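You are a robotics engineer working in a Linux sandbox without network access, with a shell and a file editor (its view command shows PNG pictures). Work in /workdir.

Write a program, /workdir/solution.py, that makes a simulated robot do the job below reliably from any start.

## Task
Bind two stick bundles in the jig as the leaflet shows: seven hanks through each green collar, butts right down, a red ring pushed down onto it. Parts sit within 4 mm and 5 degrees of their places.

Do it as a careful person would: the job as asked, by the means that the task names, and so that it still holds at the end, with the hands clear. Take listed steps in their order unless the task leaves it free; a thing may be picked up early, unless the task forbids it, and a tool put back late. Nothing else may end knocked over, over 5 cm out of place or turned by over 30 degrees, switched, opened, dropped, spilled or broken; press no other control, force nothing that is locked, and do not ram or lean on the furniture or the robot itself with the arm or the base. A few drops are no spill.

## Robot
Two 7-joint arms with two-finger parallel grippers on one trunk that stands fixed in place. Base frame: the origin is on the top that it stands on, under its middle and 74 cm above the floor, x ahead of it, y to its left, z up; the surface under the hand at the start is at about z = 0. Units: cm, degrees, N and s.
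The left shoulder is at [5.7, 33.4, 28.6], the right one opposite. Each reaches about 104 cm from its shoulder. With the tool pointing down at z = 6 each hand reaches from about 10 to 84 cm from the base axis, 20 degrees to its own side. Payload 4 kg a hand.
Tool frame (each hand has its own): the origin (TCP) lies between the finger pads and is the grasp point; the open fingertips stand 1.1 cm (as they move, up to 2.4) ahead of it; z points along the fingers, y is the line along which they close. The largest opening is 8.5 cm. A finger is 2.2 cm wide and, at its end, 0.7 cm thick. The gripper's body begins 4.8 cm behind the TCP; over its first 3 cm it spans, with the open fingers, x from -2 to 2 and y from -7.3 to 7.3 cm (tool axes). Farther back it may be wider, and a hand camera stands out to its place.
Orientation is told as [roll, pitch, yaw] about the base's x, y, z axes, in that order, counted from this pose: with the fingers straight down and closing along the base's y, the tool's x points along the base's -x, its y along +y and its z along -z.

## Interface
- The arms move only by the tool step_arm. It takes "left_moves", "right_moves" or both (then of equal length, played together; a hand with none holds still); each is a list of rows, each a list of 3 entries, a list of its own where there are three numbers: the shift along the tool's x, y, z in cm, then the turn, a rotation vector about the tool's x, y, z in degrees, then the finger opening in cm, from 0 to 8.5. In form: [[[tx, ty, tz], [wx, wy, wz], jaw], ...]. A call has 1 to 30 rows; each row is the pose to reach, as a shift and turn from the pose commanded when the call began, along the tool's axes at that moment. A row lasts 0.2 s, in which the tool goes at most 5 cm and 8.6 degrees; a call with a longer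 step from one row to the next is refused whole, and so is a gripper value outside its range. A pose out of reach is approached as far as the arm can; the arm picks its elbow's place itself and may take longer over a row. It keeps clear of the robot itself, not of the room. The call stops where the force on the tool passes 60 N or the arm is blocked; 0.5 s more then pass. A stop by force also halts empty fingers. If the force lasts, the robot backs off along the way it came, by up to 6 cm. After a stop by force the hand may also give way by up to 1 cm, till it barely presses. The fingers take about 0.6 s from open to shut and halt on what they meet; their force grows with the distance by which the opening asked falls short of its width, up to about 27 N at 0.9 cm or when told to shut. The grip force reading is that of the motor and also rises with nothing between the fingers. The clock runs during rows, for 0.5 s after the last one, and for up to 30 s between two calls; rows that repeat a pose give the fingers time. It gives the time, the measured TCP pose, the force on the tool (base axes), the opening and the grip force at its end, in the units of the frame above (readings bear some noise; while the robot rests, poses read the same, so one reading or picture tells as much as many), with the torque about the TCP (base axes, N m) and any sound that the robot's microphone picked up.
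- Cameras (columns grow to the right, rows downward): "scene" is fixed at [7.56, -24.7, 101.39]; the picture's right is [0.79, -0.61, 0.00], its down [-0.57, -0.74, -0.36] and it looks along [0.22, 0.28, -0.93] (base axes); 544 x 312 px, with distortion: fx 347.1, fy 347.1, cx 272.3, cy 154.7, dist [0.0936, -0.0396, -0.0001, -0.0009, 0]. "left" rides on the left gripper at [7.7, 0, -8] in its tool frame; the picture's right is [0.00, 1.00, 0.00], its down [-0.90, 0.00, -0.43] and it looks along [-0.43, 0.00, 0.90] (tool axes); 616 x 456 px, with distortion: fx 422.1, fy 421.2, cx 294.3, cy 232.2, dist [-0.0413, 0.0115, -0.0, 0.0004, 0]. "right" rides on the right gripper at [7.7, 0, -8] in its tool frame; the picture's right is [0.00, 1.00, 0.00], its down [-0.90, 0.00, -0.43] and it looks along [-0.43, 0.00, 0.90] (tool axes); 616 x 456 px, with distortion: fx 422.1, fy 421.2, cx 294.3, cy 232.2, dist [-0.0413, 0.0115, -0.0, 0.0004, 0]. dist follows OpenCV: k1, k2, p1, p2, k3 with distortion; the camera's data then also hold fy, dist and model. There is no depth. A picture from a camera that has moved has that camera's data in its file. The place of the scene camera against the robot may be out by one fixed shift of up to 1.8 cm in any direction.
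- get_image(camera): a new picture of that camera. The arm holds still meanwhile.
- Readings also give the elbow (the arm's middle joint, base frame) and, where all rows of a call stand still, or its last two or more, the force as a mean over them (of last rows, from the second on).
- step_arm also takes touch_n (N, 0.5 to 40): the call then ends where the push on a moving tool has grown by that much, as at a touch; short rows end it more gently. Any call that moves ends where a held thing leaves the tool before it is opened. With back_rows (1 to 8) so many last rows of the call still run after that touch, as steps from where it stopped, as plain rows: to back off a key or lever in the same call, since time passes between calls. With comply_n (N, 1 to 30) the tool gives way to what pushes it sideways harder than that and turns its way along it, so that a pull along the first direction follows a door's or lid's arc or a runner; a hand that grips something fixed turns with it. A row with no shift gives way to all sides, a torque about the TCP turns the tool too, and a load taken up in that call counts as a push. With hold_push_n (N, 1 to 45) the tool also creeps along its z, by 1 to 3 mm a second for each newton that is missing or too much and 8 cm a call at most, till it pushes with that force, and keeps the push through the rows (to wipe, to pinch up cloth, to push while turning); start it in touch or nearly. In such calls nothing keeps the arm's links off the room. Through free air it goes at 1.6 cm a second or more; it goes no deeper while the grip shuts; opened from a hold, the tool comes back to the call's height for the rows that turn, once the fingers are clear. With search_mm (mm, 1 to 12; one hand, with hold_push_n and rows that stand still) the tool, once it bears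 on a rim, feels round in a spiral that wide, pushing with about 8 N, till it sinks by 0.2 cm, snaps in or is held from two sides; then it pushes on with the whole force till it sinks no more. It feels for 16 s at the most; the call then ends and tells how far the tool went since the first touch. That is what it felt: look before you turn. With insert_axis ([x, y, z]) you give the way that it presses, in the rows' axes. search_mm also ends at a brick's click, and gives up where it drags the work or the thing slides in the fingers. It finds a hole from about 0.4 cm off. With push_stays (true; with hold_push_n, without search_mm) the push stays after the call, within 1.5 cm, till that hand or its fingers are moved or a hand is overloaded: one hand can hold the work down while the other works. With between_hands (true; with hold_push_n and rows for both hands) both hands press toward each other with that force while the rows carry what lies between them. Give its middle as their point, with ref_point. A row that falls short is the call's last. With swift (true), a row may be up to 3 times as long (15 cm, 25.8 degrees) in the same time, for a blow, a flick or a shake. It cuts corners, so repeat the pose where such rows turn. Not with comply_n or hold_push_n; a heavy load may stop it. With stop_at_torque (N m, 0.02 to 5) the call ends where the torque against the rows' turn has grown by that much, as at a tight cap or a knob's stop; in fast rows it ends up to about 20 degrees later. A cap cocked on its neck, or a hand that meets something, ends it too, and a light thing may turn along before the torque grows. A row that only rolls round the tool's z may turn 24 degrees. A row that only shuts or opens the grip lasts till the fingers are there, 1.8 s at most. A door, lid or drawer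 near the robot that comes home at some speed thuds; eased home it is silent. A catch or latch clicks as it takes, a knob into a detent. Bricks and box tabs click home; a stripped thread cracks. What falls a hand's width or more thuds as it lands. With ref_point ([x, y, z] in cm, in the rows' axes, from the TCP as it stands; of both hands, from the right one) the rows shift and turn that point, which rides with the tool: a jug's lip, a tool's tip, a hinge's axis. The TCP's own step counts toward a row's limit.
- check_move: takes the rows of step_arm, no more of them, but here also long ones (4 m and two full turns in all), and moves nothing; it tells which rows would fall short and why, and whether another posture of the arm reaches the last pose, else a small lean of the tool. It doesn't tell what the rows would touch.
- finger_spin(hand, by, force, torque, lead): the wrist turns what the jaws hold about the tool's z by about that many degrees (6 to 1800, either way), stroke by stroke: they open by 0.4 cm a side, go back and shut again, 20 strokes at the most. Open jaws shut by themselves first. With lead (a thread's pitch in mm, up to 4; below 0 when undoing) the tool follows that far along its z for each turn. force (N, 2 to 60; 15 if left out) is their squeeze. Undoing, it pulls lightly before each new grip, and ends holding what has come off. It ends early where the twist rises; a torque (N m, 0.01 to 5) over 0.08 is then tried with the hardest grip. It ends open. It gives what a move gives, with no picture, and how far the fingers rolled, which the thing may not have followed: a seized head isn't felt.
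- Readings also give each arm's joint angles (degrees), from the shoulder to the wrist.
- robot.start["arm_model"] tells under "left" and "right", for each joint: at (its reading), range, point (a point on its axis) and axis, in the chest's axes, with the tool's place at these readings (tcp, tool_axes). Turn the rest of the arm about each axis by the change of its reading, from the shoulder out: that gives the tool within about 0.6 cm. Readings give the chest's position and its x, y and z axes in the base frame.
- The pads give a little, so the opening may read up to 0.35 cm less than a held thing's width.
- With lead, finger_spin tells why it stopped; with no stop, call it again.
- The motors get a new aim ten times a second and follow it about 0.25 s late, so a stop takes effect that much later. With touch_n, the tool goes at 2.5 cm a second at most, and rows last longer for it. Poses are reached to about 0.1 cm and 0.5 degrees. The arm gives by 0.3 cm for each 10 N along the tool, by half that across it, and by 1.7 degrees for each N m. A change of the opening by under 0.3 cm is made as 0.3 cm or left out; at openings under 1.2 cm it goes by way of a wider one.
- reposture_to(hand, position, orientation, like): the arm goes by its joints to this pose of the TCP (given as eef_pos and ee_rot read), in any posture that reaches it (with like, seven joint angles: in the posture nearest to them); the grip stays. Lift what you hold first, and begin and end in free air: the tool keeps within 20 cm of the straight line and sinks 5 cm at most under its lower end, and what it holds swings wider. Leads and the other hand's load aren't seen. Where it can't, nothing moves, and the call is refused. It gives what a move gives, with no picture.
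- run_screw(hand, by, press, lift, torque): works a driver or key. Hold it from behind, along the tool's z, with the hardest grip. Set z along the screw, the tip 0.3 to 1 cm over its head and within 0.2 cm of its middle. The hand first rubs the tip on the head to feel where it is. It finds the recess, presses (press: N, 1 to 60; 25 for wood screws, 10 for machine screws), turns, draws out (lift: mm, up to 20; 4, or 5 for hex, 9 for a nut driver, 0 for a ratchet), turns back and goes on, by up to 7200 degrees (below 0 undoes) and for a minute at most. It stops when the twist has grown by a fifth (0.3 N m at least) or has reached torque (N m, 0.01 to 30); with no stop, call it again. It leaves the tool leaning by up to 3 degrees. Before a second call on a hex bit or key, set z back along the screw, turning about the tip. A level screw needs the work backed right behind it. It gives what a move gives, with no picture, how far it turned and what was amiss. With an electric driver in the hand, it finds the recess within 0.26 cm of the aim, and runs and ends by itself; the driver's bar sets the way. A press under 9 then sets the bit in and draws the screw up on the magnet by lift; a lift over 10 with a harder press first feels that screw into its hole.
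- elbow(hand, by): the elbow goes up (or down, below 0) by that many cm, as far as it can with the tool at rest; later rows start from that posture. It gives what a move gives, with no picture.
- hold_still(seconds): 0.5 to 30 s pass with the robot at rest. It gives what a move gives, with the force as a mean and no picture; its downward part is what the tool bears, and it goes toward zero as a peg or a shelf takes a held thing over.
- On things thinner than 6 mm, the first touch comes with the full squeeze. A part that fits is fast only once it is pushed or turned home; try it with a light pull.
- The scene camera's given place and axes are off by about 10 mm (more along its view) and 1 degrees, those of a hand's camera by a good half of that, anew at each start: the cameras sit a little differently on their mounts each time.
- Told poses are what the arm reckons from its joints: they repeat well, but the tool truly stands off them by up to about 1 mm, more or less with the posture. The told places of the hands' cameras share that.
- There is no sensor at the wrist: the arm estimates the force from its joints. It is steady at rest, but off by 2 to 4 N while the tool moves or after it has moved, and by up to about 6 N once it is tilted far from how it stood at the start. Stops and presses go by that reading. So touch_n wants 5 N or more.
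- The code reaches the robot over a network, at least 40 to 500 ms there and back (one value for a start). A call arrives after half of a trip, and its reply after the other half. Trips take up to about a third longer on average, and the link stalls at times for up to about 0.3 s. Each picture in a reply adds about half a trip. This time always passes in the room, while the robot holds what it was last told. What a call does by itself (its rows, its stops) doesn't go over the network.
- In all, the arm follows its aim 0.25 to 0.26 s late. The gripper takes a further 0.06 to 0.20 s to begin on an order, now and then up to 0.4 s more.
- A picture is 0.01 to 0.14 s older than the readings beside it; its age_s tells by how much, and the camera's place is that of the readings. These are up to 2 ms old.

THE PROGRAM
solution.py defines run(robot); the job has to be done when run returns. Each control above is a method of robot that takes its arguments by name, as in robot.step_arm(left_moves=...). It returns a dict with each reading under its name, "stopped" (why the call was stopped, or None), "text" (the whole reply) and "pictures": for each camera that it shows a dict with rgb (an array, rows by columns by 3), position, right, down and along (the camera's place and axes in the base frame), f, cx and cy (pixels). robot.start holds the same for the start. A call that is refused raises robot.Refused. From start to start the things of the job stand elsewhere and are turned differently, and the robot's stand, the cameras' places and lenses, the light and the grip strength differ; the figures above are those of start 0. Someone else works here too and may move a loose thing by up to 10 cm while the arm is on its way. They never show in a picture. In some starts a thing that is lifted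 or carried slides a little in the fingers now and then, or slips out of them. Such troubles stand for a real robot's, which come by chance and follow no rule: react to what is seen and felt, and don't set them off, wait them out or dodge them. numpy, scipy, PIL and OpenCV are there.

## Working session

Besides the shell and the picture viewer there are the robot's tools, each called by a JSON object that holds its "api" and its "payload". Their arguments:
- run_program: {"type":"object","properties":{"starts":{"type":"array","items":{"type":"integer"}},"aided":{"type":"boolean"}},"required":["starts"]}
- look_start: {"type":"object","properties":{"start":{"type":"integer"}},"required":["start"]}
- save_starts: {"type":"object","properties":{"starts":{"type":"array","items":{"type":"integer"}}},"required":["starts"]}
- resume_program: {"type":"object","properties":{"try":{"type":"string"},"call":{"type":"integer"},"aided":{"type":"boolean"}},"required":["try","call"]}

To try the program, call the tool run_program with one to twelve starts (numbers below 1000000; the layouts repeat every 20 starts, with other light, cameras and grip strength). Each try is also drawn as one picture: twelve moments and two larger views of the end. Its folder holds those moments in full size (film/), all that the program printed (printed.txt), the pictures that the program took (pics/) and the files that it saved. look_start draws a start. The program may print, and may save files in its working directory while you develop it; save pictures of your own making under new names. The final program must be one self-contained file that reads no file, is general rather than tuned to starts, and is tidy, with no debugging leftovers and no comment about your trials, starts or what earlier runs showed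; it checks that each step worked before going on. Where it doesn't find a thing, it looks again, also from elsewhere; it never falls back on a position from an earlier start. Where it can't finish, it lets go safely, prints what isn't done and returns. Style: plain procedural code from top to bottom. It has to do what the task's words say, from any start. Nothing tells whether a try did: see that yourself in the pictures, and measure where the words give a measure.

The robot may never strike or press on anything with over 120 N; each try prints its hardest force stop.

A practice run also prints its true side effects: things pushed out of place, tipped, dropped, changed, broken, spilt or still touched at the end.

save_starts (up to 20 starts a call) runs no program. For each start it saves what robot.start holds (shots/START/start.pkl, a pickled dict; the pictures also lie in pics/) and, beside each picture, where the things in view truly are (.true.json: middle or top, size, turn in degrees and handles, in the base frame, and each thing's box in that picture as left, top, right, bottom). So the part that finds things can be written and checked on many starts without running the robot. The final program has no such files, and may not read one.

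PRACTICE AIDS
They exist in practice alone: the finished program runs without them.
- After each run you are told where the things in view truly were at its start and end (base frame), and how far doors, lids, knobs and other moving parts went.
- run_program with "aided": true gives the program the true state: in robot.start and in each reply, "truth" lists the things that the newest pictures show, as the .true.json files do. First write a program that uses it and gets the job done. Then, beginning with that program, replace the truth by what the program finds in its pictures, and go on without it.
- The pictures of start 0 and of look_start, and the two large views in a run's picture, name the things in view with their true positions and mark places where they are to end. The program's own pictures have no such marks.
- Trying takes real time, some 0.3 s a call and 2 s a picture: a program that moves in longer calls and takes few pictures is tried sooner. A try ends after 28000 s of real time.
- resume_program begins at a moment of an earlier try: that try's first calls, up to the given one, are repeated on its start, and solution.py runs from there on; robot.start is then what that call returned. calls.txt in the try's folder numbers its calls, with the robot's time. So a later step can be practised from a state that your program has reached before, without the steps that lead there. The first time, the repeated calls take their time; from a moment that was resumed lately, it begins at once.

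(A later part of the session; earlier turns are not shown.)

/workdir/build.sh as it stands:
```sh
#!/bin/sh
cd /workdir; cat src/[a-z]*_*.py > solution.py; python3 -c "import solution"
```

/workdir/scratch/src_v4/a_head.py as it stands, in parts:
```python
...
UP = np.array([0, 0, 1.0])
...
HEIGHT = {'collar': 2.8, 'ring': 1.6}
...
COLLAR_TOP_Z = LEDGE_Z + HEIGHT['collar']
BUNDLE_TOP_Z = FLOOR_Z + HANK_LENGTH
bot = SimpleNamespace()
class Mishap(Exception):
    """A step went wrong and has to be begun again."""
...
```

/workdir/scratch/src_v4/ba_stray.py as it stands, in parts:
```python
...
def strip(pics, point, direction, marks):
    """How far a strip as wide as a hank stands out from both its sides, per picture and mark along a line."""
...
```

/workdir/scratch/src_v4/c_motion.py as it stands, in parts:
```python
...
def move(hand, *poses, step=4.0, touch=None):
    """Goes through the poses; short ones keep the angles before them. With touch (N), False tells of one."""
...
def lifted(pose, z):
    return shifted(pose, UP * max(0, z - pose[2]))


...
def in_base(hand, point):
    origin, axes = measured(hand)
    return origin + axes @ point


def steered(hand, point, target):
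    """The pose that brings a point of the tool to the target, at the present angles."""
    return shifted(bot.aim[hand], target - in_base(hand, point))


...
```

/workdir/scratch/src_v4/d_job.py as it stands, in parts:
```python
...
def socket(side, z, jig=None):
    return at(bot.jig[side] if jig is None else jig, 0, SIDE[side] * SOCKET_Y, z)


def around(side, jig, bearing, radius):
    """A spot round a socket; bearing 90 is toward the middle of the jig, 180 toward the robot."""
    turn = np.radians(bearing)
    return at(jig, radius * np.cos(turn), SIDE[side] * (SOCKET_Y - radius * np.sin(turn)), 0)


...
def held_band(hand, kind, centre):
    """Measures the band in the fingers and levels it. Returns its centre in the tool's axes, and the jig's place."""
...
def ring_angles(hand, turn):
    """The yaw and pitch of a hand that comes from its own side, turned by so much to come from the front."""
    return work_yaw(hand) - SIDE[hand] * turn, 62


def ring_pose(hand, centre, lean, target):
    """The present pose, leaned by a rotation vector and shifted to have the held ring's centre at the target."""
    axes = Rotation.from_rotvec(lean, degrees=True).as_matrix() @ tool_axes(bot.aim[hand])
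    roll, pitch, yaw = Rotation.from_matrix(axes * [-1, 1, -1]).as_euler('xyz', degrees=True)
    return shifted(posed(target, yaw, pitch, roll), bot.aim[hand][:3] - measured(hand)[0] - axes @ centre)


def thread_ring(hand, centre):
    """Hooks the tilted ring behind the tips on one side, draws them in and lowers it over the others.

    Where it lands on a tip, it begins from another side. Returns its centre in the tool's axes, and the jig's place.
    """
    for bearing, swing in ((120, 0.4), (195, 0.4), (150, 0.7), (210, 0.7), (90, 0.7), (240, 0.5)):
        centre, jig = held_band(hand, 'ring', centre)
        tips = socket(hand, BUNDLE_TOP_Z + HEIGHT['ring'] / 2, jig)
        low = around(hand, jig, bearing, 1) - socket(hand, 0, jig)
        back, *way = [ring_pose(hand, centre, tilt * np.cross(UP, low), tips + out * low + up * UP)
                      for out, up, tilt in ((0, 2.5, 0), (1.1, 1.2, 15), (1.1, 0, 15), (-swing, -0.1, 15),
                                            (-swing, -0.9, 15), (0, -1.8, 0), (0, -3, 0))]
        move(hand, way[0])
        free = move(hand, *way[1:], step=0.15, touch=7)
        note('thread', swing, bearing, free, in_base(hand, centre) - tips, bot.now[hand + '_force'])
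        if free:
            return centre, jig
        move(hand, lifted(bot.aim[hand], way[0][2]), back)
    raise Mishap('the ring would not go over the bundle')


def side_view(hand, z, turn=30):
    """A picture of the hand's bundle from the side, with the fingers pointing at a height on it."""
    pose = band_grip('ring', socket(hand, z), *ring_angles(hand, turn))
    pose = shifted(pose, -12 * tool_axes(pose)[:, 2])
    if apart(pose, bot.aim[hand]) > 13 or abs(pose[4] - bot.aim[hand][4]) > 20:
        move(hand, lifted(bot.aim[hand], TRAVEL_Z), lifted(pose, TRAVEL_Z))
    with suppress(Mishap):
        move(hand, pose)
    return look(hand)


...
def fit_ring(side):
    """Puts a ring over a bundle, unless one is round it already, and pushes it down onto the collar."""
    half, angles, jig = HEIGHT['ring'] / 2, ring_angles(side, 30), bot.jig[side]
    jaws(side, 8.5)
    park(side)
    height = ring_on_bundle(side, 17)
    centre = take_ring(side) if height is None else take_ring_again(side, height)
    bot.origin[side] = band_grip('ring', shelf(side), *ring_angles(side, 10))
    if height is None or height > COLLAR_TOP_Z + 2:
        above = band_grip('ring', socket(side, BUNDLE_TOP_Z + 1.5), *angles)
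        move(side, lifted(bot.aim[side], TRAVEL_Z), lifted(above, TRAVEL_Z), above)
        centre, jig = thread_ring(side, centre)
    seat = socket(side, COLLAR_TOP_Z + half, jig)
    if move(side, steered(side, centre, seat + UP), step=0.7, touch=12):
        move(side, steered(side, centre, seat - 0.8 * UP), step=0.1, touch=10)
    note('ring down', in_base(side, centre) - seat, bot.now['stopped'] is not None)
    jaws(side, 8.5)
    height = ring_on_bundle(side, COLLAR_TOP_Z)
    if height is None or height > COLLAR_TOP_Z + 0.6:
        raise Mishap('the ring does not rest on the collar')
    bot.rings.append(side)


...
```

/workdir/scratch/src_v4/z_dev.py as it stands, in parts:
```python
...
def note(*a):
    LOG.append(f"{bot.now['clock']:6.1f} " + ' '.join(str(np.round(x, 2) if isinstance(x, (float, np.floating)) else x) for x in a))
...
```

View /workdir/scratch/a.png

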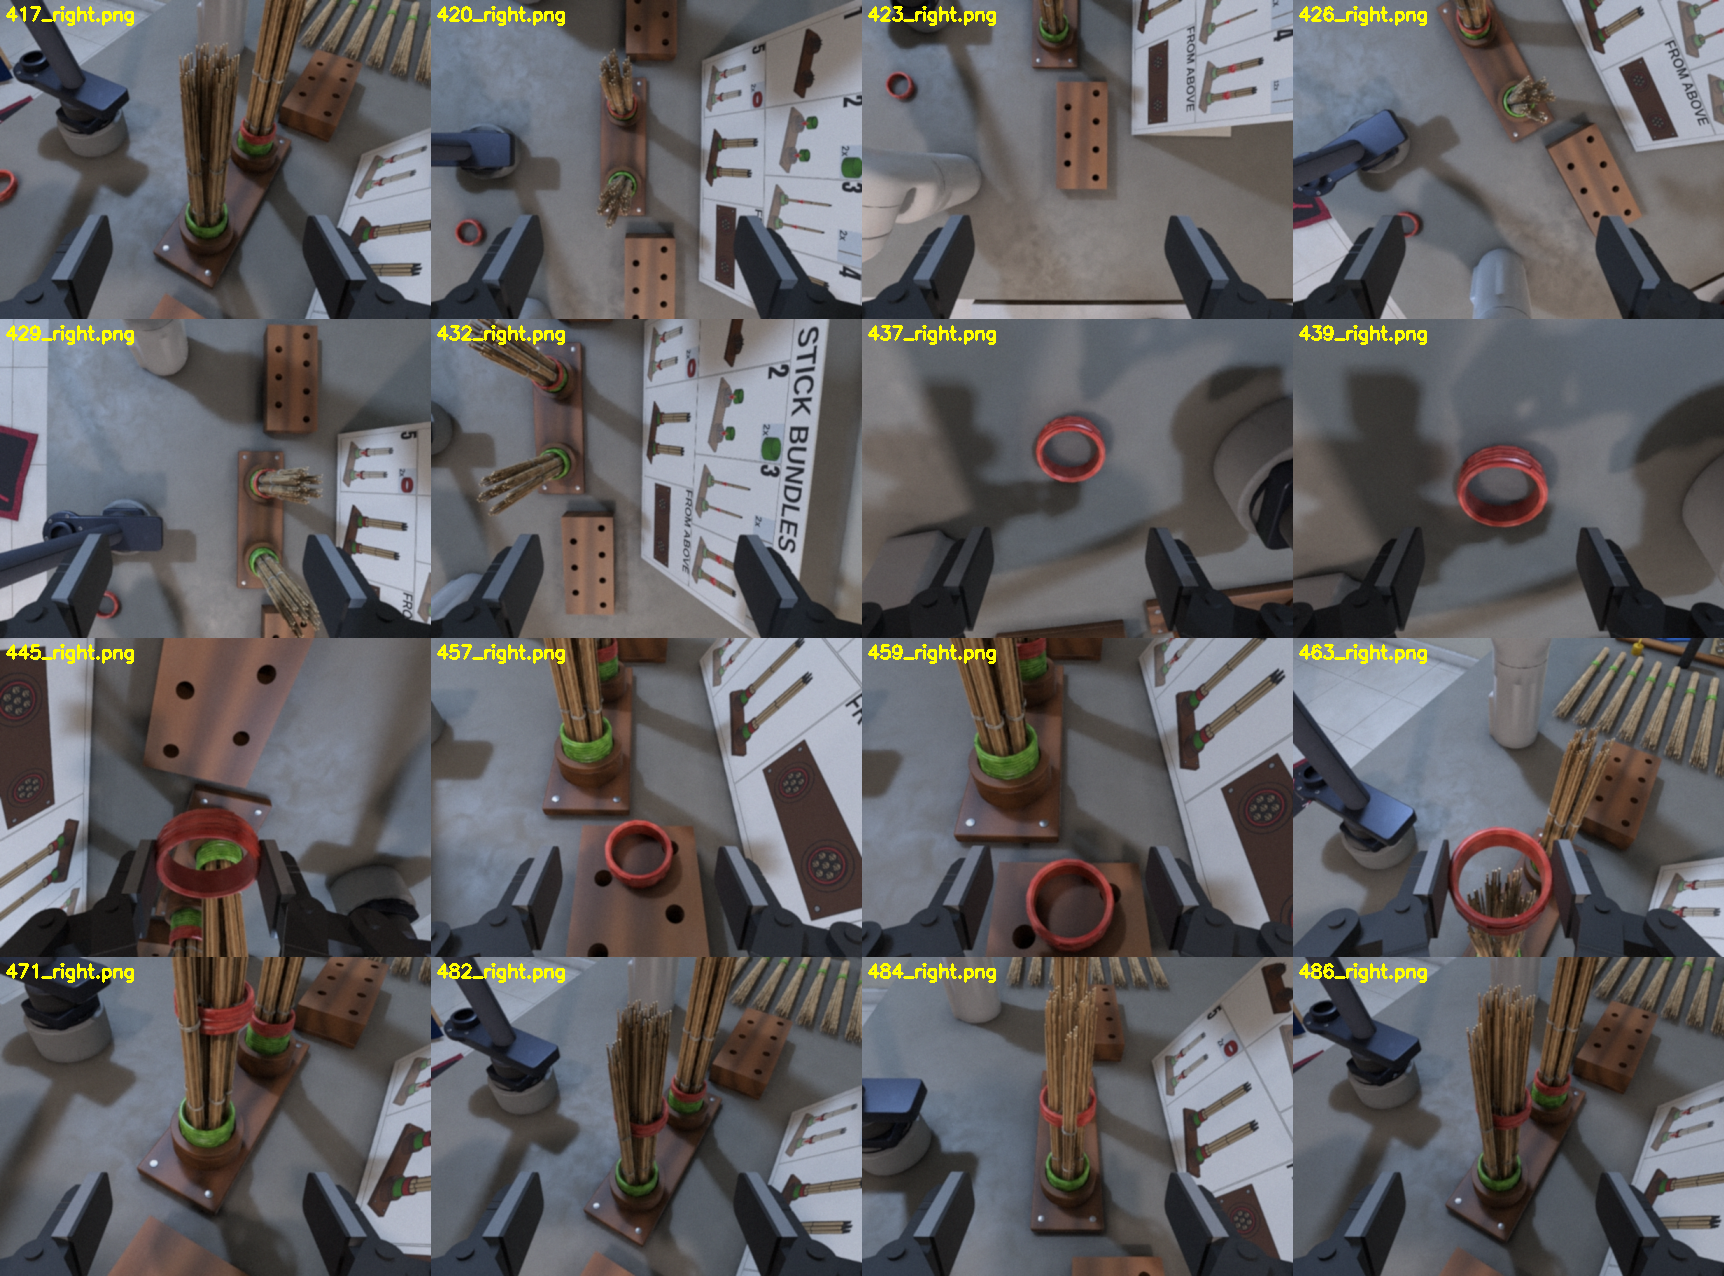

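```bash
cd /workdir; echo thread; grep -h ' thread ' runs/0[23][0-9]_*/log.txt runs/04*/log.txt 2>/dev/null | awk '{print $3,$4,$5}' | sort | uniq -c; echo; grep ' thread ' runs/0[23][0-9]_*/log.txt runs/04*/log.txt | grep False | cut -c1-150; echo down; grep -h 'ring down' runs/0[23][0-9]_*/log.txt runs/04*/log.txt | wc -l; grep 'ring down' runs/0*/log.txt | python3 -c "
import sys,re
for l in sys.stdin:
    v=[float(x) for x in re.findall(r'-?\d+\.\d*',l.split('ring down')[1])]
    if v[2]>0.5: print(l.strip()[:130])
"; cat src/z_dev.py | head -70; cat scratch/resume.py; cat scratch/ev.sh
```

```text
thread
     20 0.4 0 False
     33 0.4 0 True
     15 0.4 120 False
     59 0.4 120 True
      2 0.4 195 False
      9 0.4 195 True
      8 0.6 -0.2 False
      8 0.6 0.2 False
      7 0.7 0 False
      1 0.7 0 True
      2 0.7 150 False
      2 0.7 150 True
      2 0.7 210 False
      2 0.7 210 True
      2 0.7 90 True

runs/020_start120/log.txt:1144.7 thread 0.4 0 False [ 0.21  0.24 -0.85] [0.4, -1.5, -0.4]
runs/020_start120/log.txt:1154.1 thread 0.4 0 False [ 0.2   0.2  -0.93] [0.6, -0.9, 0.2]
runs/020_start120/log.txt:1163.2 thread 0.6 0.2 False [ 0.18  0.29 -0.83] [-0.3, -1.0, 0.8]
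runs/020_start120/log.txt:1172.7 thread 0.6 -0.2 False [ 0.22  0.46 -0.66] [-1.0, -1.4, 0.4]
runs/020_start120/log.txt:1181.1 thread 0.7 0 False [ 0.29  0.61 -0.46] [1.2, 0.8, -1.3]
runs/020_start120/log.txt:1281.9 thread 0.4 0 False [ 0.22  0.29 -0.8 ] [1.4, -1.8, -0.8]
runs/020_start120/log.txt:1291.3 thread 0.4 0 False [ 0.15  0.18 -0.92] [1.2, -0.6, -0.4]
runs/020_start120/log.txt:1301.0 thread 0.6 0.2 False [ 0.22  0.43 -0.69] [-1.7, -2.2, 0.4]
runs/020_start120/log.txt:1309.6 thread 0.6 -0.2 False [ 0.2   0.47 -0.  ] [-1.1, -1.2, 0.8]
runs/020_start120/log.txt:1318.4 thread 0.7 0 False [ 0.28  0.53 -0.71] [-0.1, -2.0, 0.5]
runs/020_start120/log.txt:1406.6 thread 0.4 0 False [ 0.26  0.34 -0.85] [0.5, 0.2, 1.4]
runs/020_start120/log.txt:1415.0 thread 0.4 0 False [ 0.17  0.23 -0.92] [1.0, -0.4, 1.2]
runs/020_start120/log.txt:1423.8 thread 0.6 0.2 False [ 0.21  0.36 -0.86] [-0.1, -1.9, 0.5]
runs/020_start120/log.txt:1433.8 thread 0.6 -0.2 False [ 0.29  0.37 -0.86] [0.5, -1.3, -0.1]
runs/020_start120/log.txt:1443.0 thread 0.7 0 False [ 0.18  0.38 -0.93] [-0.5, -1.1, 0.1]
runs/020_start120/log.txt:1533.2 thread 0.4 0 False [ 0.16  0.22 -1.02] [-1.2, -1.1, 1.8]
runs/020_start120/log.txt:1542.9 thread 0.4 0 False [ 0.07  0.18 -1.09] [0.1, -1.2, -0.5]
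runs/020_start120/log.txt:1554.0 thread 0.6 0.2 False [ 0.14  0.09 -1.33] [0.0, -1.3, 1.0]
runs/020_start120/log.txt:1562.9 thread 0.6 -0.2 False [ 0.21  0.2  -1.03] [0.7, -0.6, 0.6]
runs/020_start120/log.txt:1574.6 thread 0.7 0 False [ 0.23  0.22 -1.25] [-0.1, -0.5, 0.5]
runs/020_start120/log.txt:1669.9 thread 0.4 0 False [ 0.12  0.3  -0.95] [0.1, -3.3, 0.3]
runs/020_start120/log.txt:1678.4 thread 0.4 0 False [ 0.1   0.15 -1.03] [0.9, -0.6, 0.0]
runs/020_start120/log.txt:1688.4 thread 0.6 0.2 False [ 0.11 -0.02 -1.31] [2.0, -0.2, 0.8]
runs/020_start120/log.txt:1698.2 thread 0.6 -0.2 False [ 0.22  0.31 -1.03] [-0.3, -2.0, 0.3]
runs/020_start120/log.txt:1707.2 thread 0.7 0 False [ 0.3   0.56 -0.81] [0.9, -1.5, 1.0]
runs/020_start120/log.txt:1805.0 thread 0.4 0 False [ 0.13  0.19 -1.06] [1.7, 0.3, 0.9]
runs/020_start120/log.txt:1813.6 thread 0.4 0 False [ 0.06  0.15 -1.04] [0.8, 0.0, -0.2]
runs/020_start120/log.txt:1824.5 thread 0.6 0.2 False [ 0.04  0.16 -1.35] [1.6, -0.9, 0.7]
runs/020_start120/log.txt:1832.8 thread 0.6 -0.2 False [ 0.28  0.36 -0.52] [-0.1, 0.1, -0.8]
runs/020_start120/log.txt:1842.7 thread 0.7 0 False [ 0.17  0.46 -0.92] [0.5, -1.1, 0.1]
runs/020_start121/log.txt:1016.2 thread 0.4 0 False [ 0.25  0.29 -0.77] [-0.3, -1.9, 0.8]
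runs/020_start122/log.txt: 951.8 thread 0.4 0 False [-0.14 -0.25 -0.08] [-0.9, 3.3, -1.5]
runs/023_start125/log.txt:1107.8 thread 0.4 0 False [ 0.12 -0.31  0.11] [1.2, 0.5, 1.2]
runs/024_start129/log.txt: 756.7 thread 0.4 0 False [0.22 0.29 0.  ] [1.1, -1.3, 0.0]
runs/024_start129/log.txt: 764.4 thread 0.4 0 False [0.12 0.24 0.02] [1.7, -0.8, 1.0]
runs/024_start129/log.txt: 772.0 thread 0.6 0.2 False [ 0.34  0.48 -0.03] [0.2, -1.9, -0.3]
runs/024_start129/log.txt: 779.1 thread 0.6 -0.2 False [ 0.33  0.51 -0.02] [-0.9, -1.0, 0.6]
runs/024_start129/log.txt: 882.8 thread 0.4 0 False [-0.19  0.36  0.25] [1.6, 0.2, 1.9]
runs/024_start129/log.txt: 890.2 thread 0.4 0 False [ 0.06 -0.33  0.3 ] [2.7, 1.4, 0.5]
runs/024_start129/log.txt: 896.8 thread 0.6 0.2 False [ 0.07 -0.14  0.05] [0.9, 2.9, 0.8]
runs/024_start129/log.txt: 904.4 thread 0.6 -0.2 False [ 0.31 -0.45 -0.22] [2.1, -0.1, 1.6]
runs/024_start129/log.txt: 912.5 thread 0.7 0 False [ 0.4  -0.51 -0.26] [1.2, 0.2, 0.7]
runs/024_start129/log.txt: 983.0 thread 0.4 0 False [ 0.12 -0.28 -0.72] [1.4, 0.5, 1.3]
runs/026_start129/log.txt: 753.5 thread 0.4 120 False [ 0.24  0.28 -0.12] [1.4, 0.2, -0.6]
runs/026_start129/log.txt: 861.9 thread 0.4 120 False [-0.21  0.41  0.26] [3.5, 0.9, 2.0]
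runs/026_start129/log.txt: 868.8 thread 0.7 210 False [-0.66 -0.26  0.66] [2.8, 0.9, -0.4]
runs/026_start129/log.txt: 876.4 thread 0.7 150 False [-0.45  0.29  0.29] [2.4, 0.5, -0.6]
runs/027_start129/log.txt: 757.0 thread 0.4 120 False [ 0.25  0.36 -0.12] [0.7, -0.4, 1.2]
runs/027_start129/log.txt: 865.7 thread 0.4 120 False [ 0.17 -0.31  0.02] [1.6, 0.7, 0.2]
runs/027_start129/log.txt: 872.8 thread 0.7 210 False [-0.59 -0.3   0.63] [2.3, 0.1, 0.8]
runs/027_start129/log.txt: 881.2 thread 0.7 150 False [ 0.19 -0.    0.27] [0.5, 1.3, 4.4]
runs/028_start129/log.txt: 756.8 thread 0.4 120 False [0.09 0.25 0.01] [-0.1, -0.9, 2.0]
runs/028_start129/log.txt: 870.0 thread 0.4 120 False [ 0.15 -0.26  0.08] [1.2, 1.5, 0.1]
runs/029_start140/log.txt:1067.2 thread 0.4 120 False [ 0.3  -0.27 -0.01] [-0.5, 0.2, 1.6]
runs/029_start140/log.txt:1078.7 thread 0.4 195 False [ 0.4   0.17 -0.56] [-0.9, -1.2, 0.6]
runs/029_start146/log.txt: 782.2 thread 0.4 120 False [-0.07 -0.04  0.06] [-1.0, -1.7, 3.6]
runs/031_start152/log.txt: 745.7 thread 0.4 120 False [0.19 0.29 0.05] [-3.6, -1.0, 4.6]
runs/031_start160/log.txt: 805.4 thread 0.4 120 False [ 0.17 -0.3   0.11] [-1.1, -0.9, 2.1]
runs/039_start166/log.txt: 805.5 thread 0.4 120 False [ 0.21  0.38 -0.18] [-2.5, 1.2, 3.0]
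runs/041_start170/log.txt: 905.5 thread 0.4 120 False [ 0.24  0.35 -0.34] [1.9, 2.1, 1.8]
runs/041_start172/log.txt: 877.7 thread 0.4 120 False [ 0.3  -0.27 -0.15] [-0.2, 0.7, -0.8]
runs/041_start174/log.txt: 832.9 thread 0.4 120 False [ 0.19 -0.32 -0.02] [-3.2, -0.1, 2.2]
runs/041_start186/log.txt:1042.9 thread 0.4 120 False [ 0.22 -0.31 -0.23] [0.6, -1.5, 2.6]
runs/041_start186/log.txt:1052.8 thread 0.4 195 False [ 0.37  0.17 -0.49] [0.0, -0.6, 1.7]
down
110
runs/012_start1/log.txt: 735.8 ring down [ 0.01  0.01 23.2 ] True [-4.0, -0.7, 1.0]
runs/012_start1/log.txt: 744.0 ring down [ 0.01 -0.02  7.23] True [-3.4, -1.5, 0.7]
runs/012_start1/log.txt: 749.2 ring down [-0.03 -0.04  6.16] False [-4.6, -1.7, 2.0]
runs/012_start1/log.txt: 872.0 ring down [-0.02  0.02 23.25] True [4.3, 3.6, -0.5]
runs/012_start1/log.txt: 880.4 ring down [0.   0.06 7.19] True [5.5, 3.5, 0.6]
runs/012_start1/log.txt: 885.1 ring down [-0.06 -0.02  6.32] False [5.0, 4.1, 2.2]
runs/013_start102/log.txt: 609.5 ring down [ 0.06  0.01 23.21] True [-0.6, 1.7, -2.0]
runs/013_start102/log.txt: 616.9 ring down [-0.06 -0.03  7.19] True [0.9, 2.9, -1.1]
runs/013_start102/log.txt: 621.1 ring down [0.   0.05 6.15] False [1.7, 1.2, -1.0]
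runs/013_start102/log.txt: 725.4 ring down [ 0.04  0.   23.21] True [4.4, 2.4, 3.3]
runs/013_start102/log.txt: 732.7 ring down [-0.03 -0.07  7.21] True [3.9, 4.1, 3.3]
runs/013_start102/log.txt: 736.8 ring down [0.03 0.02 6.21] False [5.6, 4.3, 3.3]
runs/013_start104/log.txt: 636.0 ring down [ 0.02 -0.03 23.07] True [-1.6, 1.0, 1.3]
runs/013_start104/log.txt: 643.4 ring down [0.02 0.05 7.25] True [-1.2, -2.0, 0.3]
runs/013_start104/log.txt: 647.6 ring down [0.   0.05 6.26] False [-1.2, -0.5, 2.2]
runs/013_start104/log.txt: 747.4 ring down [-0.06  0.   23.23] True [-0.4, -1.2, 2.0]
runs/013_start104/log.txt: 754.9 ring down [-0.06 -0.    7.18] True [0.2, -1.3, 2.0]
runs/013_start104/log.txt: 758.8 ring down [0.   0.02 6.24] False [-0.1, -1.8, 1.7]
runs/013_start107/log.txt: 638.3 ring down [ 0.1   0.   23.23] True [1.4, 0.4, 0.6]
runs/013_start107/log.txt: 645.6 ring down [-0.04 -0.04  7.21] True [1.2, 1.1, 1.4]
runs/013_start107/log.txt: 649.6 ring down [-0.02  0.02  6.2 ] False [2.7, -0.1, 2.1]
runs/013_start108/log.txt: 646.4 ring down [ 0.18  0.04 25.67] False [0.6, 0.2, -0.5]
runs/015_start105/log.txt: 721.9 ring down [-0.05  0.01  7.16] True [-1.9, 1.4, -1.8]
runs/015_start105/log.txt: 725.5 ring down [-0.02  0.    6.22] False [-3.3, 1.6, -1.0]
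runs/015_start105/log.txt: 970.0 ring down [-0.04  0.14  7.21] True [-0.4, 0.0, 1.2]
runs/015_start105/log.txt: 973.8 ring down [-0.04  0.1   6.3 ] False [-2.7, 0.2, 0.0]
runs/015_start108/log.txt: 805.3 ring down [-0.06  0.02  7.19] True [-0.2, 1.8, -1.2]
runs/015_start108/log.txt: 809.2 ring down [ 0.02 -0.04  6.32] False [1.5, 1.1, 0.2]
runs/015_start108/log.txt:1084.9 ring down [0.08 0.02 7.14] True [0.7, 1.4, -0.1]
runs/015_start108/log.txt:1088.8 ring down [-0.05  0.04  6.26] False [0.0, 1.9, 0.6]
runs/019_start116/log.txt:1366.9 ring down [0.01 0.02 6.28] True
runs/019_start118/log.txt:1928.4 ring down [0.05 0.02 6.38] True
runs/019_start118/log.txt:2025.8 ring down [-0.03  0.06  6.31] True


import builtins, traceback, pickle, base64, os
np.set_printoptions(precision=2, suppress=True, linewidth=200)
LOG, STATES, SHOTS = [], {}, []
DEV = SimpleNamespace(countdown=None, resume=None, body=None, drop=lambda hand, w: None, rng=None, first=0)
def note(*a):
    LOG.append(f"{bot.now['clock']:6.1f} " + ' '.join(str(np.round(x, 2) if isinstance(x, (float, np.floating)) else x) for x in a))
def snapshot(label=''):
    STATES[bot.robot.n] = pickle.dumps({k: v for k, v in vars(bot).items() if k not in ('robot', 'now')})
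    LOG.append(f"       # state {bot.robot.n} {label}")
class Spy:
    def __init__(self, robot): self.robot = robot; self.n = DEV.first
    def __getattr__(self, name):
        f = getattr(self.robot, name)
        if not callable(f) or name == 'Refused': return f
        def call(**k):
            h = k.get('hand') or ('left' if 'left_moves' in k else 'right')
            rows, dropped = k.get(h + '_moves'), False
            if name == 'step_arm' and DEV.countdown is not None and DEV.countdown[0] == h:
                if not bot.held[h]: DEV.countdown = None
                elif DEV.countdown[1] < len(rows):
                    i = DEV.countdown[1]; DEV.countdown = None; dropped = True
                    k[h + '_moves'] = rows[:i] + [[r[0], r[1], bot.held[h] + 1.0] for r in rows[i:i + 2]]
                else: DEV.countdown = (h, DEV.countdown[1] - len(rows))
            r = f(**k); self.n += 1
            if dropped:
                r = dict(f(**{h + '_moves': [[[0, 0, 0], [0, 0, 0], 0]]})); self.n += 1
                r['stopped'] = 'test drop'; note('EVENT test drop', h, r[h + '_eef_pos'])
            if name == 'get_image':
                LOG.append(f"       #{self.n} pic {k['camera']}")
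                SHOTS.append(dict(n=self.n, camera=k['camera'], position=r['pictures'][k['camera']]['position'], truth=r.get('truth'), state=pickle.dumps({k: v for k, v in vars(bot).items() if k not in ('robot', 'now')}), now={k: v for k, v in bot.now.items() if k not in ('pictures', 'truth', 'text', 'arm_model')}))
            elif name == 'check_move': pass
            else:
                heard = [l for l in r['text'].split('\n') if l.startswith('heard')]
                LOG.append(f"       #{self.n} {name[:4]} {h} t{r['clock']} {r[h + '_eef_pos']} {r[h + '_ee_rot']} F{r[h + '_force']} w{r[h + '_gripper_width']} q{np.round(r[h + '_joint angles']).astype(int)} e{np.round(r[h + '_elbow']).astype(int)} {(r['stopped'] or '')[:110]} {heard or ''}")
            return r
        return call
real_grasp = grasp
def grasp(hand, *a, **k):
    real_grasp(hand, *a, **k)
    rows = DEV.drop(hand, bot.held[hand])
    DEV.countdown = None if rows is None else (hand, int(rows))
real_attempt = attempt
def attempt(step, *a, **k):
    snapshot(f'{step.__name__} {a}')
    return real_attempt(step, *a, **k)
real_run = run
def run(robot):
    DEV.rng = np.random.default_rng(int(abs(sum(robot.start['left_eef_pos']) + robot.start['pictures']['scene']['rgb'].sum() if 'scene' in robot.start.get('pictures', {}) else 1)))
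    try:
        if DEV.resume:
            bot.robot, bot.now = Spy(robot), robot.start
            vars(bot).update(pickle.loads(base64.b64decode(DEV.resume)))
            DEV.body()
        else:
            real_run(Spy(robot))
    except Exception:
        LOG.append(traceback.format_exc()); print(traceback.format_exc()[-400:])
    finally:
        open('log.txt', 'w').write('\n'.join(LOG) + '\n')
        pickle.dump(STATES, open('states.pkl', 'wb')); pickle.dump(SHOTS, open('shots.pkl', 'wb'))
"""usage: resume.py RUN N BODY (N: state or picture number) -> writes src/zz_test.py"""
import pickle,sys,base64
run,n,body=sys.argv[1],int(sys.argv[2]),sys.argv[3]
st=pickle.load(open(f'/workdir/runs/{run}/states.pkl','rb'))
if n in st: s=st[n]
else:
    shot=[x for x in pickle.load(open(f'/workdir/runs/{run}/shots.pkl','rb')) if x['n']==n][0]
    s=pickle.dumps({**pickle.loads(shot['state']),'now':shot['now']})
open('/workdir/src/zz_test.py','w').write(f"DEV.resume, DEV.first = {base64.b64encode(s)!r}, {n}\ndef body():\n    "+body.replace('\\n','\n    ')+"\nDEV.body = body\n")
#!/bin/sh
for d in /workdir/runs/$1*; do echo "== $(basename $d) $(tail -1 $d/printed.txt)"; grep -v '^ *#' $d/log.txt | python3 -c "
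import sys,re
for l in sys.stdin:
    w=l.split()
    if len(w)<2: continue
    n=[float(x) for x in re.findall(r'-?\d+\.?\d*',l)]
    show=False
    if any(k in l for k in ('MISHAP','Error','Refused','EVENT','ASTRAY')): show='slipped' not in l or not test
    elif 'CHECK' in l: l=l[:20]+l[l.find('(row'):]; show=False
    elif w[1]=='hank' and w[2]=='in': show='False' in l
    elif w[1]=='hank' and w[2]=='stayed': show=True
    elif w[1]=='hank': show=abs(n[1])>.9 or abs(n[2])>.6 or abs(n[4])>.5 or min(n[-2:])<6
    elif w[1]=='collar': show=max(abs(n[1]),abs(n[2]))>.12
    elif w[1]=='thread': show='False' in l
    elif w[1]=='ring': show=w[2]=='down' and abs(n[3])>.3 or w[2]=='height' and n[2]>.2 and abs(n[1]-6.5)>.4
    elif w[1]=='held': show=abs(n[4])>4 or n[5]<.6
    elif w[1]=='pick': show=n[-1]<.65 or n[6]<1
    test='test drop' in l
    if show: print(re.sub(r' +',' ',l.rstrip().replace('EVENT ','').replace('array','').replace('MISHAP','!').replace(',',''))[:130])
"; done
```

```bash
cd /workdir; cat src/b_vision.py | sed -n 170,365p
```

```text
def refine(pic, outline, place):
    """A place shifted so that the outline lies on the picture's edges, or None where it doesn't."""
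    shift = np.zeros(2)
    for reach in (4, 2):
        edges = edges_near(pic, placed(outline, place + [*shift, 0]), reach * max(1, 30 / pic.origin[2]))
        if edges[2].sum() < 30:
            return None
        fit = least_squares(lambda v: misfit(pic, placed(outline, place + [*v, 0]), edges), shift,
                            loss='cauchy', f_scale=0.5)
        shift = fit.x
    note('refine', shift, len(fit.fun), np.mean(abs(fit.fun) < 1))
    return place + [*shift, 0] if np.mean(abs(fit.fun) < 1) > 0.4 else None


def find_rack(pic, near):
    """The place of the rack that stands near the given place, or None."""
    tries = [(*match(pic, placed(RACK[::2], near + [0, 0, turn]), (8, 8), 0.1), turn) for turn in (-4, -2, 0, 2, 4)]
    shifts, score, turn = max(tries, key=lambda t: t[1].max())
    note('rack', score.max(), shifts[score == score.max()][0], turn)
    if score.max() < 0.25:
        return None
    return refine(pic, RACK, near + [*shifts[score == score.max()][0, :2], turn])


# ---------------------------------------------------------------- collars and rings ("bands")

def band_mask(pic, kind):
    """The pixels that have a band's colour."""
    return np.uint8(pic.red > 0.4 if kind == 'ring' else pic.red < -0.35)


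def foot(kind, centre, axis):
    """The point under a band's centre that is level with its lowest edge."""
    return centre - UP * (axis[2] * HEIGHT[kind] / 2 + np.hypot(*axis[:2]) * BAND_R)


def silhouette(eye, centre, axis, height):
    """Points on a band's outer border and on its hole's, as seen from an eye, and which of the latter show."""
    rise = (eye - centre) @ axis
    axis, rise = axis * np.sign(rise), max(abs(rise), 0.1)
    toward = eye - centre - rise * axis
    away = np.linalg.norm(toward)
    angle = np.arange(48) * np.pi / 24
    out = (np.outer(np.cos(angle), toward) + np.outer(np.sin(angle), np.cross(axis, toward))) / away
    facing = np.cos(angle) * away
    outer = centre + BAND_R * out + np.outer(np.where(facing > BAND_R, -0.5, 0.5), axis * (height - 0.2))
    inner = centre + BORE_R * out + np.outer(np.where(facing > BORE_R, 0.5, -0.5), axis * (height - 0.4))
    return outer, inner, 2 * abs(facing - BORE_R) * BORE_R * rise > 1.2 * height * (away ** 2 + BORE_R ** 2)


def fit_band(pics, kind, centre, axis, slack, tilt=0.0):
    """Fits a band to the border of its colour, from a guess that may be off by slack (x, y, z) and tilt.

    Returns its centre and axis, and the share of its outline that lies on that border.
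    """
    sights = []
    for pic in pics:
        mask, eye = band_mask(pic, kind), camera(pic)[0]
        gap = cv2.distanceTransform(1 - mask, cv2.DIST_L2, 5) - cv2.distanceTransform(mask, cv2.DIST_L2, 5)
        sights.append((pic, eye, cv2.GaussianBlur(gap, (0, 0), 1.0), pic.shot['f'] / np.linalg.norm(centre - eye)))
    freedom = np.array([*slack, *[np.radians(tilt)] * 3, 0.05])

    def pose(v):
        return centre + (v * freedom)[:3], Rotation.from_rotvec((v * freedom)[3:6]).apply(axis)

    def errors(v, holes):
        band = pose(v)
        for (pic, eye, gap, scale), open_part in zip(sights, holes):
            outer, inner, _ = silhouette(eye, *band, HEIGHT[kind])
            pixels = project(pic, np.concatenate([outer, inner[open_part]]))
            yield np.where(inside(pic, pixels), sample(gap, pixels) / scale + v[6] * freedom[6], 1)

    def cost(v, holes, spread):
        return sum(np.log1p((error / spread) ** 2).mean() for error in errors(v, holes)) + 0.01 * v @ v

    v = np.zeros(7)
    for spread in (0.5, 0.1):
        holes = [silhouette(sight[1], *pose(v), HEIGHT[kind])[2] for sight in sights]
        v = minimize(cost, v, args=(holes, spread), method='BFGS', options={'eps': 0.01, 'gtol': 1e-3}).x
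    shares = [np.mean(abs(error) < max(0.13, 1.2 / sight[3])) for error, sight in zip(errors(v, holes), sights)]
    middle, normal = pose(v)
    return middle, normal * np.copysign(1, normal[2]), np.mean(shares)


def patches(pic, kind):
    """The middle pixels of the patches that have a band's colour and about its size."""
    mask = cv2.morphologyEx(band_mask(pic, kind), cv2.MORPH_CLOSE, np.ones((11, 11), np.uint8))
    for x, y, wide, high, area in cv2.connectedComponentsWithStats(mask)[2][1:]:
        pixel = (x + wide / 2, y + high / 2)
        scale = pic.shot['f'] / np.linalg.norm(back_project(pic, pixel, 1) - pic.origin)
        if area > 2 * scale ** 2 and 3.5 < max(wide, high) / scale < 14:
            yield pixel


def band_pose(pics, kind, near):
    """The centre, axis and quality of the band that several pictures show near a point, level or not."""
    def fit(axis, tilt):
        centre, axis, _ = fit_band(pics, kind, near, axis, (1, 1, 2), tilt)
        shares = sorted(fit_band([pic], kind, centre, axis, (0.1, 0.1, 0))[2] for pic in pics)
        return centre, axis, np.mean(shares[-2:])

    level = fit(UP, 0)
    if level[2] > 0.85:
        return level
    guesses = [turned(yaw) @ [np.sin(tilt), 0, np.cos(tilt)]
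               for tilt, yaws in ((0.5, (0, 120, 240)), (1.5, (0, 60, 120))) for yaw in yaws]
    tilted = max((fit(axis, 20) for axis in guesses), key=lambda band: band[2])
    note('level', level, 'tilted', tilted)
    slope, sunk = np.hypot(*tilted[1][:2]), max(0, -foot(kind, *tilted[:2])[2])
    return tilted if slope > 0.17 and tilted[2] > level[2] + 0.08 + 0.17 * slope + 0.25 * sunk else level


def find_bands(pics, kind):
    """The bands of a kind over the table that at least two of the pictures show, as (centre, axis, quality)."""
    cover = [cv2.GaussianBlur(band_mask(pic, kind).astype(np.float32), (0, 0), 14) for pic in pics]
    sightings, found = [], []
    for pic in pics:
        for pixel in patches(pic, kind):
            ray = np.array([back_project(pic, pixel, z) for z in np.arange(1, 28, 0.5)])
            covered = np.array([sample(image, project(other, ray)) * inside(other, project(other, ray))
                                for other, image in zip(pics, cover)])
            best = np.sqrt(covered).sum(0).argmax()
            sightings.append((ray[best], [other for other, amount in zip(pics, covered[:, best]) if amount > 0.05]))
    for near, showing in sorted(sightings, key=lambda sighting: -len(sighting[1])):
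        if len(showing) > 1 and near[0] > TABLE_EDGE_X and all(np.linalg.norm(near - band[0]) > 3.5 for band in found):
            found.append(band_pose(showing, kind, near))
            note('band', kind, near, len(showing), *found[-1])
    return [band for band in found if band[0][2] > 0]


def ring_height(pic, middle):
    """The height of the lower edge of a ring round the bundle that stands at middle, or None."""
    toward = np.angle(complex(*(camera(pic)[0] - middle)[:2])) + np.linspace(-0.8, 0.8, 17)
    zs = np.arange(RIM_Z, BUNDLE_TOP_Z + 4, 0.1)
    x, y = middle[0] + BAND_R * np.cos(toward), middle[1] + BAND_R * np.sin(toward)
    pixels = project(pic, np.stack(np.broadcast_arrays(x, y, zs[:, None]), -1))
    red = (sample(band_mask(pic, 'ring'), pixels, 0) * inside(pic, pixels)).mean(1)
    edge = np.correlate(red, np.repeat([-1, 1], 12) / 12)
    note('ring height', zs[edge.argmax() + 12], edge.max())
    return zs[edge.argmax() + 12] - BAND_BEVEL if edge.max() > 0.2 else None


# ---------------------------------------------------------------- a hank between the fingers

def peaks(profile):
    """A profile in units of its usual spread."""
    return profile / (1.5 * np.median(abs(profile)) + 1e-9)


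def fit_hank(pic, grip, axes, length):
    """Measures a hank that hangs from the grip point along the z of axes, about length long.

    Returns its butt, the direction from top to butt, and how clearly both ties showed.
    """
    eye = (camera(pic)[0] - grip) @ axes

    def seen(image, x, y, z):
        return sample(image, project(pic, grip + np.stack(np.broadcast_arrays(x, y, z), -1) @ axes.T))

    # Sideways: the straight strip that stands out best.
    zs, ys = np.arange(5, length - 1, 0.4), np.arange(-3.5, 3.51, 0.025)
    strip = 0
    for image in (pic.yellow, -0.3 * pic.log[..., 2]):
        slope = np.clip(gaussian_filter1d(seen(image, 0, ys, zs[:, None]), 2.5, order=1), -0.03, 0.03)
        strip = strip + np.roll(slope, 23, 1) - np.roll(slope, -23, 1)
    y_top, y_butt = np.meshgrid(np.arange(-0.5, 0.51, 0.02), np.arange(-2.8, 2.81, 0.02))
    line = y_top[..., None] + (y_butt - y_top)[..., None] * zs / length
    score = map_coordinates(strip, [np.indices(line.shape)[2], (line - ys[0]) / 0.025], order=1).mean(-1)
    y_top, y_butt = y_top.flat[score.argmax()], y_butt.flat[score.argmax()]

    # Lengthways: the white ties and the butt, by the angle under which the camera sees them.
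    rays = np.arange(1, 40, 0.02)
    slant = np.tan(np.radians(rays))[:, None]
    depth = np.minimum((eye[0] - HANK_R) / slant, length - eye[2])
    round_ = np.radians(np.linspace(-50, 50, 13))
    front = (eye[0] - depth * slant + HANK_R * (np.cos(round_) - 1),
             y_top + (y_butt - y_top) * (eye[2] + depth) / length + HANK_R * np.sin(round_), eye[2] + depth)
    straw = seen(pic.yellow, *front).mean(1)
    tie = peaks(gaussian_filter1d(straw - 0.5 * seen(pic.log[..., 2], *front).mean(1), 9, order=2))
    butt = peaks(gaussian_filter1d(straw, 12, order=1))

    def marks(x_butt, slide):
        levels = [length + slide - height for height in (0.75, *TIES)]
        return [np.degrees(np.arctan2(eye[0] - HANK_R - x_butt * z / (length + slide), z - eye[2])) for z in levels]

    grid = np.meshgrid(np.arange(-5, 5, 0.04), np.arange(-1.5, 2.9, 0.05))
    score = sum(weight * np.arcsinh(np.interp(mark, rays, profile) / 2)
                for mark, profile, weight in zip(marks(*grid), (butt, tie, tie), (0.7, 1, 1)))
    score -= 0.15 * sum(np.log1p((values / 0.3) ** 2) for values in grid)
    guess = [values.flat[score.argmax()] for values in grid]
    found = [np.where(abs(rays - mark) < 0.3, profile, -np.inf).argmax()
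             for mark, profile in zip(marks(*guess), (butt, tie, tie))]
    x_butt, slide = least_squares(lambda v: (marks(*v) - rays[found]) / [0.15, 0.04, 0.06], guess, loss='cauchy').x
    down = axes @ [x_butt, y_butt - y_top, length + slide]
    note('hank', np.array([x_butt, slide, y_top, y_butt]), marks(x_butt, slide) - rays[found], np.array([butt[found[0]], *tie[found[1:]]]))
    return grip + axes @ [x_butt, y_butt, length + slide], down / np.linalg.norm(down), tie[found[1:]].min()
```

```bash
cd /workdir; ls src; ./build.sh; tail -3 solution.py | cut -c1-100
```

```text
a_head.py
b_vision.py
ba_stray.py
c_motion.py
d_job.py
z_dev.py
    finally:
        open('log.txt', 'w').write('\n'.join(LOG) + '\n')
        pickle.dump(STATES, open('states.pkl', 'wb')); pickle.dump(SHOTS, open('shots.pkl', 'wb'))
```

{"api": "run_program", "payload": {"starts": [206]}}

```text
start 206: the program ran to its end; ended at 841 s after 442 calls; force stops 0; side effects: none; picture: runs/044_start206/film.png
truly, at the start (base frame, cm): palm stick hank middle [32.6, 34.5, 13.3], turned -90.0 degrees; palm stick hank middle [32.6, 29.5, 13.3], turned -90.0 degrees; palm stick hank middle [32.6, 24.5, 13.3], turned -90.0 degrees; palm stick hank middle [32.6, 19.5, 13.3], turned -90.0 degrees; palm stick hank middle [27.6, 32.0, 13.3], turned -90.0 degrees; palm stick hank middle [27.6, 27.0, 13.3], turned -90.0 degrees; palm stick hank middle [27.6, 22.0, 13.3], turned -90.0 degrees; green raffia collar middle [17.4, 18.7, 1.4], turned 165.0 degrees; red raffia ring middle [6.2, 17.5, 0.8], turned -172.0 degrees; palm stick hank middle [32.6, -17.5, 13.3], turned -90.0 degrees; palm stick hank middle [32.6, -22.5, 13.3], turned -90.0 degrees; palm stick hank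 middle [32.6, -27.5, 13.3], turned -90.0 degrees; palm stick hank middle [32.6, -32.5, 13.3], turned -90.0 degrees; palm stick hank middle [27.6, -20.0, 13.3], turned -90.0 degrees; palm stick hank middle [27.6, -25.0, 13.3], turned -90.0 degrees; palm stick hank middle [27.6, -30.0, 13.3], turned -90.0 degrees
truly, at the end (base frame, cm): palm stick hank middle [23.3, 8.7, 13.7], turned -90.0 degrees; palm stick hank middle [24.5, 9.4, 13.7], turned -90.0 degrees; palm stick hank middle [25.7, 8.7, 13.7], turned -90.0 degrees; palm stick hank middle [24.5, 8.0, 13.7], turned -90.0 degrees; palm stick hank middle [23.2, 7.3, 13.7], turned -89.0 degrees; palm stick hank middle [24.5, 6.6, 13.7], turned -88.0 degrees; palm stick hank middle [25.7, 7.3, 13.7], turned -90.0 degrees; green raffia collar middle [24.5, 8.0, 4.8], turned 165.0 degrees; red raffia ring middle [24.5, 8.0, 7.0], turned -89.0 degrees; palm stick hank middle [24.5, -6.0, 13.7], turned -90.0 degrees; palm stick hank middle [25.7, -6.6, 13.7], turned -90.0 degrees; palm stick hank middle [24.5, -7.5, 13.7], turned -87.0 degrees; palm stick hank middle [23.3, -6.7, 13.7], turned -90.0 degrees; palm stick hank middle [25.8, -5.3, 13.7], turned -90.0 degrees; palm stick hank middle [24.5, -4.6, 13.7], turned -90.0 degrees; palm stick hank middle [23.2, -5.3, 13.7], turned -90.0 degrees
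Both bundles are bound.
```

```bash
cd /workdir; python3 - <<'E'
p='src/d_job.py'; s=open(p).read()
old=s[s.index('def thread_ring'):s.index('def side_view')]
new='''def thread_ring(hand, centre):
    """Hooks the tilted ring behind the tips on one side, draws them in and slides it down round the bundle.

    Where it lands on a tip, or sticks because it has shut a hank out, it is lifted off and begins from
    another side. Returns its centre in the tool's axes, and the jig's place.
    """
    for bearing, swing in ((120, 0.4), (195, 0.4), (150, 0.7), (210, 0.7), (90, 0.7), (240, 0.5)):
        centre, jig = held_band(hand, 'ring', centre)
        tips = socket(hand, BUNDLE_TOP_Z + HEIGHT['ring'] / 2, jig)
        low = around(hand, jig, bearing, 1) - socket(hand, 0, jig)
        back, *way = [ring_pose(hand, centre, tilt * np.cross(UP, low), tips + out * low + up * UP)
                      for out, up, tilt in ((0, 2.5, 0), (1.1, 1.2, 15), (1.1, 0, 15), (-swing, -0.1, 15),
                                            (-swing, -0.9, 15), (0, -1.8, 0), (0, -3, 0))]
        move(hand, way[0])
        if move(hand, *way[1:], step=0.15, touch=7):
            move(hand, steered(hand, centre, ring_seat(hand, jig) + UP), step=0.7, touch=12)
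        note('thread', swing, bearing, not bot.now['stopped'], in_base(hand, centre) - tips, bot.now[hand + '_force'])
        if in_base(hand, centre)[2] < ring_seat(hand, jig)[2] + 2:
            return centre, jig
        move(hand, lifted(bot.aim[hand], way[0][2]), back, step=1.5)
    raise Mishap('the ring would not go over the bundle')


'''
s=s.replace(old,new)
s=s.replace('''def ring_pose(hand''','''def ring_seat(side, jig):
    """The centre of a ring that rests on its collar."""
    return socket(side, COLLAR_TOP_Z + HEIGHT['ring'] / 2, jig)


def ring_pose(hand''')
s=s.replace('''    half, angles, jig = HEIGHT['ring'] / 2, ring_angles(side, 30), bot.jig[side]
''','''    angles, jig = ring_angles(side, 30), bot.jig[side]
''')
s=s.replace('''    seat = socket(side, COLLAR_TOP_Z + half, jig)
    if move(side, steered(side, centre, seat + UP), step=0.7, touch=12):
        move(side, steered(side, centre, seat - 0.8 * UP), step=0.1, touch=10)
    note('ring down', in_base(side, centre) - seat, bot.now['stopped'] is not None)
''','''    move(side, steered(side, centre, ring_seat(side, jig) - 0.8 * UP), step=0.1, touch=10)
    note('ring down', in_base(side, centre) - ring_seat(side, jig), bot.now['stopped'] is not None)
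''')
open(p,'w').write(s)
E
grep -n -A45 "state.*fit_ring.*right" runs/044_start206/log.txt | tail -1; awk '/state.*fit_ring.*right/{f=1} f' runs/044_start206/log.txt | grep -v 'refine\|band ring\|band collar\| level ' | cut -c1-125 | sed -n 26,62p
```

```text
514-       #403 pic right
       #396 step right t742.1 [-5.12, -15.36, 6.27] [0.1, -15.0, -15.0] F[0.8, 0.8, 1.2] w7.05 q[  2 -75 -80 136 -59  79 118]
       #397 pic right
 742.1 pick ring [ -4.9  -15.42   0.8 ] [0. 0. 1.] [ 0.02 -0.03  0.  ] 1.0
       #398 step right t744.5 [-5.17, -15.33, 2.77] [0.2, -15.0, -15.0] F[-0.4, 1.2, 2.0] w7.05 q[  1 -79 -86 138 -66  77 119
       #399 step right t746.2 [-5.16, -15.33, 2.78] [0.2, -15.0, -15.0] F[-0.4, 1.3, 2.2] w4.77 q[  1 -79 -86 138 -66  77 119
 746.2 way right 32 4 13.0 [  29.5   -18.8     6.76 -255.    -15.      0.  ] 5.3
       #401 step right t754.4 [25.33, -19.4, 16.99] [-0.1, -15.1, 136.2] F[0.7, -0.5, -1.2] w4.77 q[-103  -48  -76  129  -47 
       #402 step right t755.9 [29.85, -20.08, 17.57] [-0.1, -15.2, 105.1] F[1.1, 1.0, 0.9] w4.77 q[-110  -52  -72  129  -54  
       #403 pic right
 755.9 held ring [-0.03  0.14  2.03] 0.02 1.0
       #404 step right t757.6 [29.63, -18.97, 9.77] [-0.1, -15.0, 104.9] F[2.1, -0.5, 1.1] w4.77 q[-114  -60  -83  136  -66  
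       #405 step right t758.9 [29.75, -18.98, 8.14] [0.0, -15.0, 104.9] F[1.4, 0.7, 1.6] w4.77 q[-116  -62  -85  136  -68   8
       #406 step right t762.6 [29.71, -19.0, 6.71] [0.0, -15.0, 104.9] F[2.2, -0.5, 1.5] w4.77 q[-117  -64  -88  137  -71   8
 762.6 set ring [ 0.01 -0.01 -0.04] True
       #407 step right t763.8 [29.71, -19.01, 6.7] [0.0, -15.0, 104.9] F[2.3, -0.5, 1.1] w7.05 q[-117  -64  -88  137  -71   8
       #408 step right t764.7 [29.99, -20.31, 13.61] [-0.2, -15.0, 104.8] F[1.5, 0.8, -1.3] w7.05 q[-114  -55  -78  133  -59 
       #409 step right t766.5 [30.03, -20.28, 37.06] [-0.1, -14.9, 104.8] F[1.8, 0.4, -2.7] w7.05 q[-89 -29 -60 101 -35 104 -
       #410 repo right t774.8 [38.01, -41.94, 44.03] [0.0, 0.2, -90.1] F[0.2, 0.7, 0.0] w7.05 q[-19   3  -3  79   0  98 106] 
 774.8 way right 6 4 44.0 [ 29.42 -19.56   6.41 -90.02  62.     0.  ] 9.37
       #412 step right t775.7 [38.0, -41.94, 44.04] [0.1, 0.1, -90.1] F[0.3, 0.8, -0.1] w7.05 q[-19   3  -3  79   0  98 106] 
       #413 step right t778.7 [29.43, -23.95, 12.8] [0.5, 62.0, -89.6] F[4.0, -1.0, -0.5] w7.05 q[-45  45  -9 135 -49  57 175
       #414 pic right
 778.7 pick ring [ 29.42 -18.5    4.8 ] [0. 0. 1.] [ 0.05 -0.11  0.  ] 1.0
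       #415 step right t779.9 [29.5, -19.68, 9.88] [0.3, 62.0, -89.6] F[4.2, -1.0, -0.2] w7.05 q[-50  55 -25 138 -54  40 176]
       #416 pic right
 779.9 pick ring [ 29.47 -18.61   4.8 ] [0. 0. 1.] [-0.03 -0.01  0.  ] 0.99
       #417 step right t782.1 [29.51, -19.64, 6.43] [0.5, 61.9, -89.6] F[4.0, -0.6, 0.2] w7.05 q[-55  64 -32 137 -49  29 173]
       #418 step right t783.6 [29.51, -19.63, 6.43] [0.2, 62.0, -89.9] F[3.7, -1.6, -0.1] w4.88 q[-55  64 -32 137 -49  29 173
       #419 step right t786.6 [24.84, -6.83, 30.09] [0.1, 62.0, -60.1] F[4.9, -1.4, -0.4] w4.88 q[-40  30 -61 122 -40  63 125
       #420 pic right
 786.6 held ring [-0.9  -0.16  1.46] 3.0 0.99
       #421 step right t787.8 [24.85, -6.9, 30.08] [-0.3, 64.9, -60.4] F[5.5, -2.3, -0.7] w4.88 q[-40  33 -60 122 -40  62 126
       #422 step right t788.8 [24.35, -5.66, 29.92] [-0.1, 49.8, -60.2] F[4.2, -1.4, -1.3] w4.88 q[-37  19 -62 119 -37  63 11
       #423 step right t795.3 [25.12, -6.88, 27.06] [0.0, 59.2, -60.0] F[3.5, -1.8, -0.2] w4.88 q[-37  32 -59 123 -37  58 125
       #424 step right t798.1 [25.05, -6.94, 25.47] [0.0, 65.2, -60.0] F[3.1, -1.7, 0.0] w4.88 q[-37  41 -58 125 -37  54 130]
 798.1 thread 0.4 120 True [ 0.05 -0.   -2.96] [3.1, -1.7, 0.0]
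       #425 step right t805.1 [25.02, -6.94, 9.42] [0.0, 65.1, -60.0] F[4.9, -1.9, -0.1] w4.88 q[-29  66 -45 127 -30  34 144]
```

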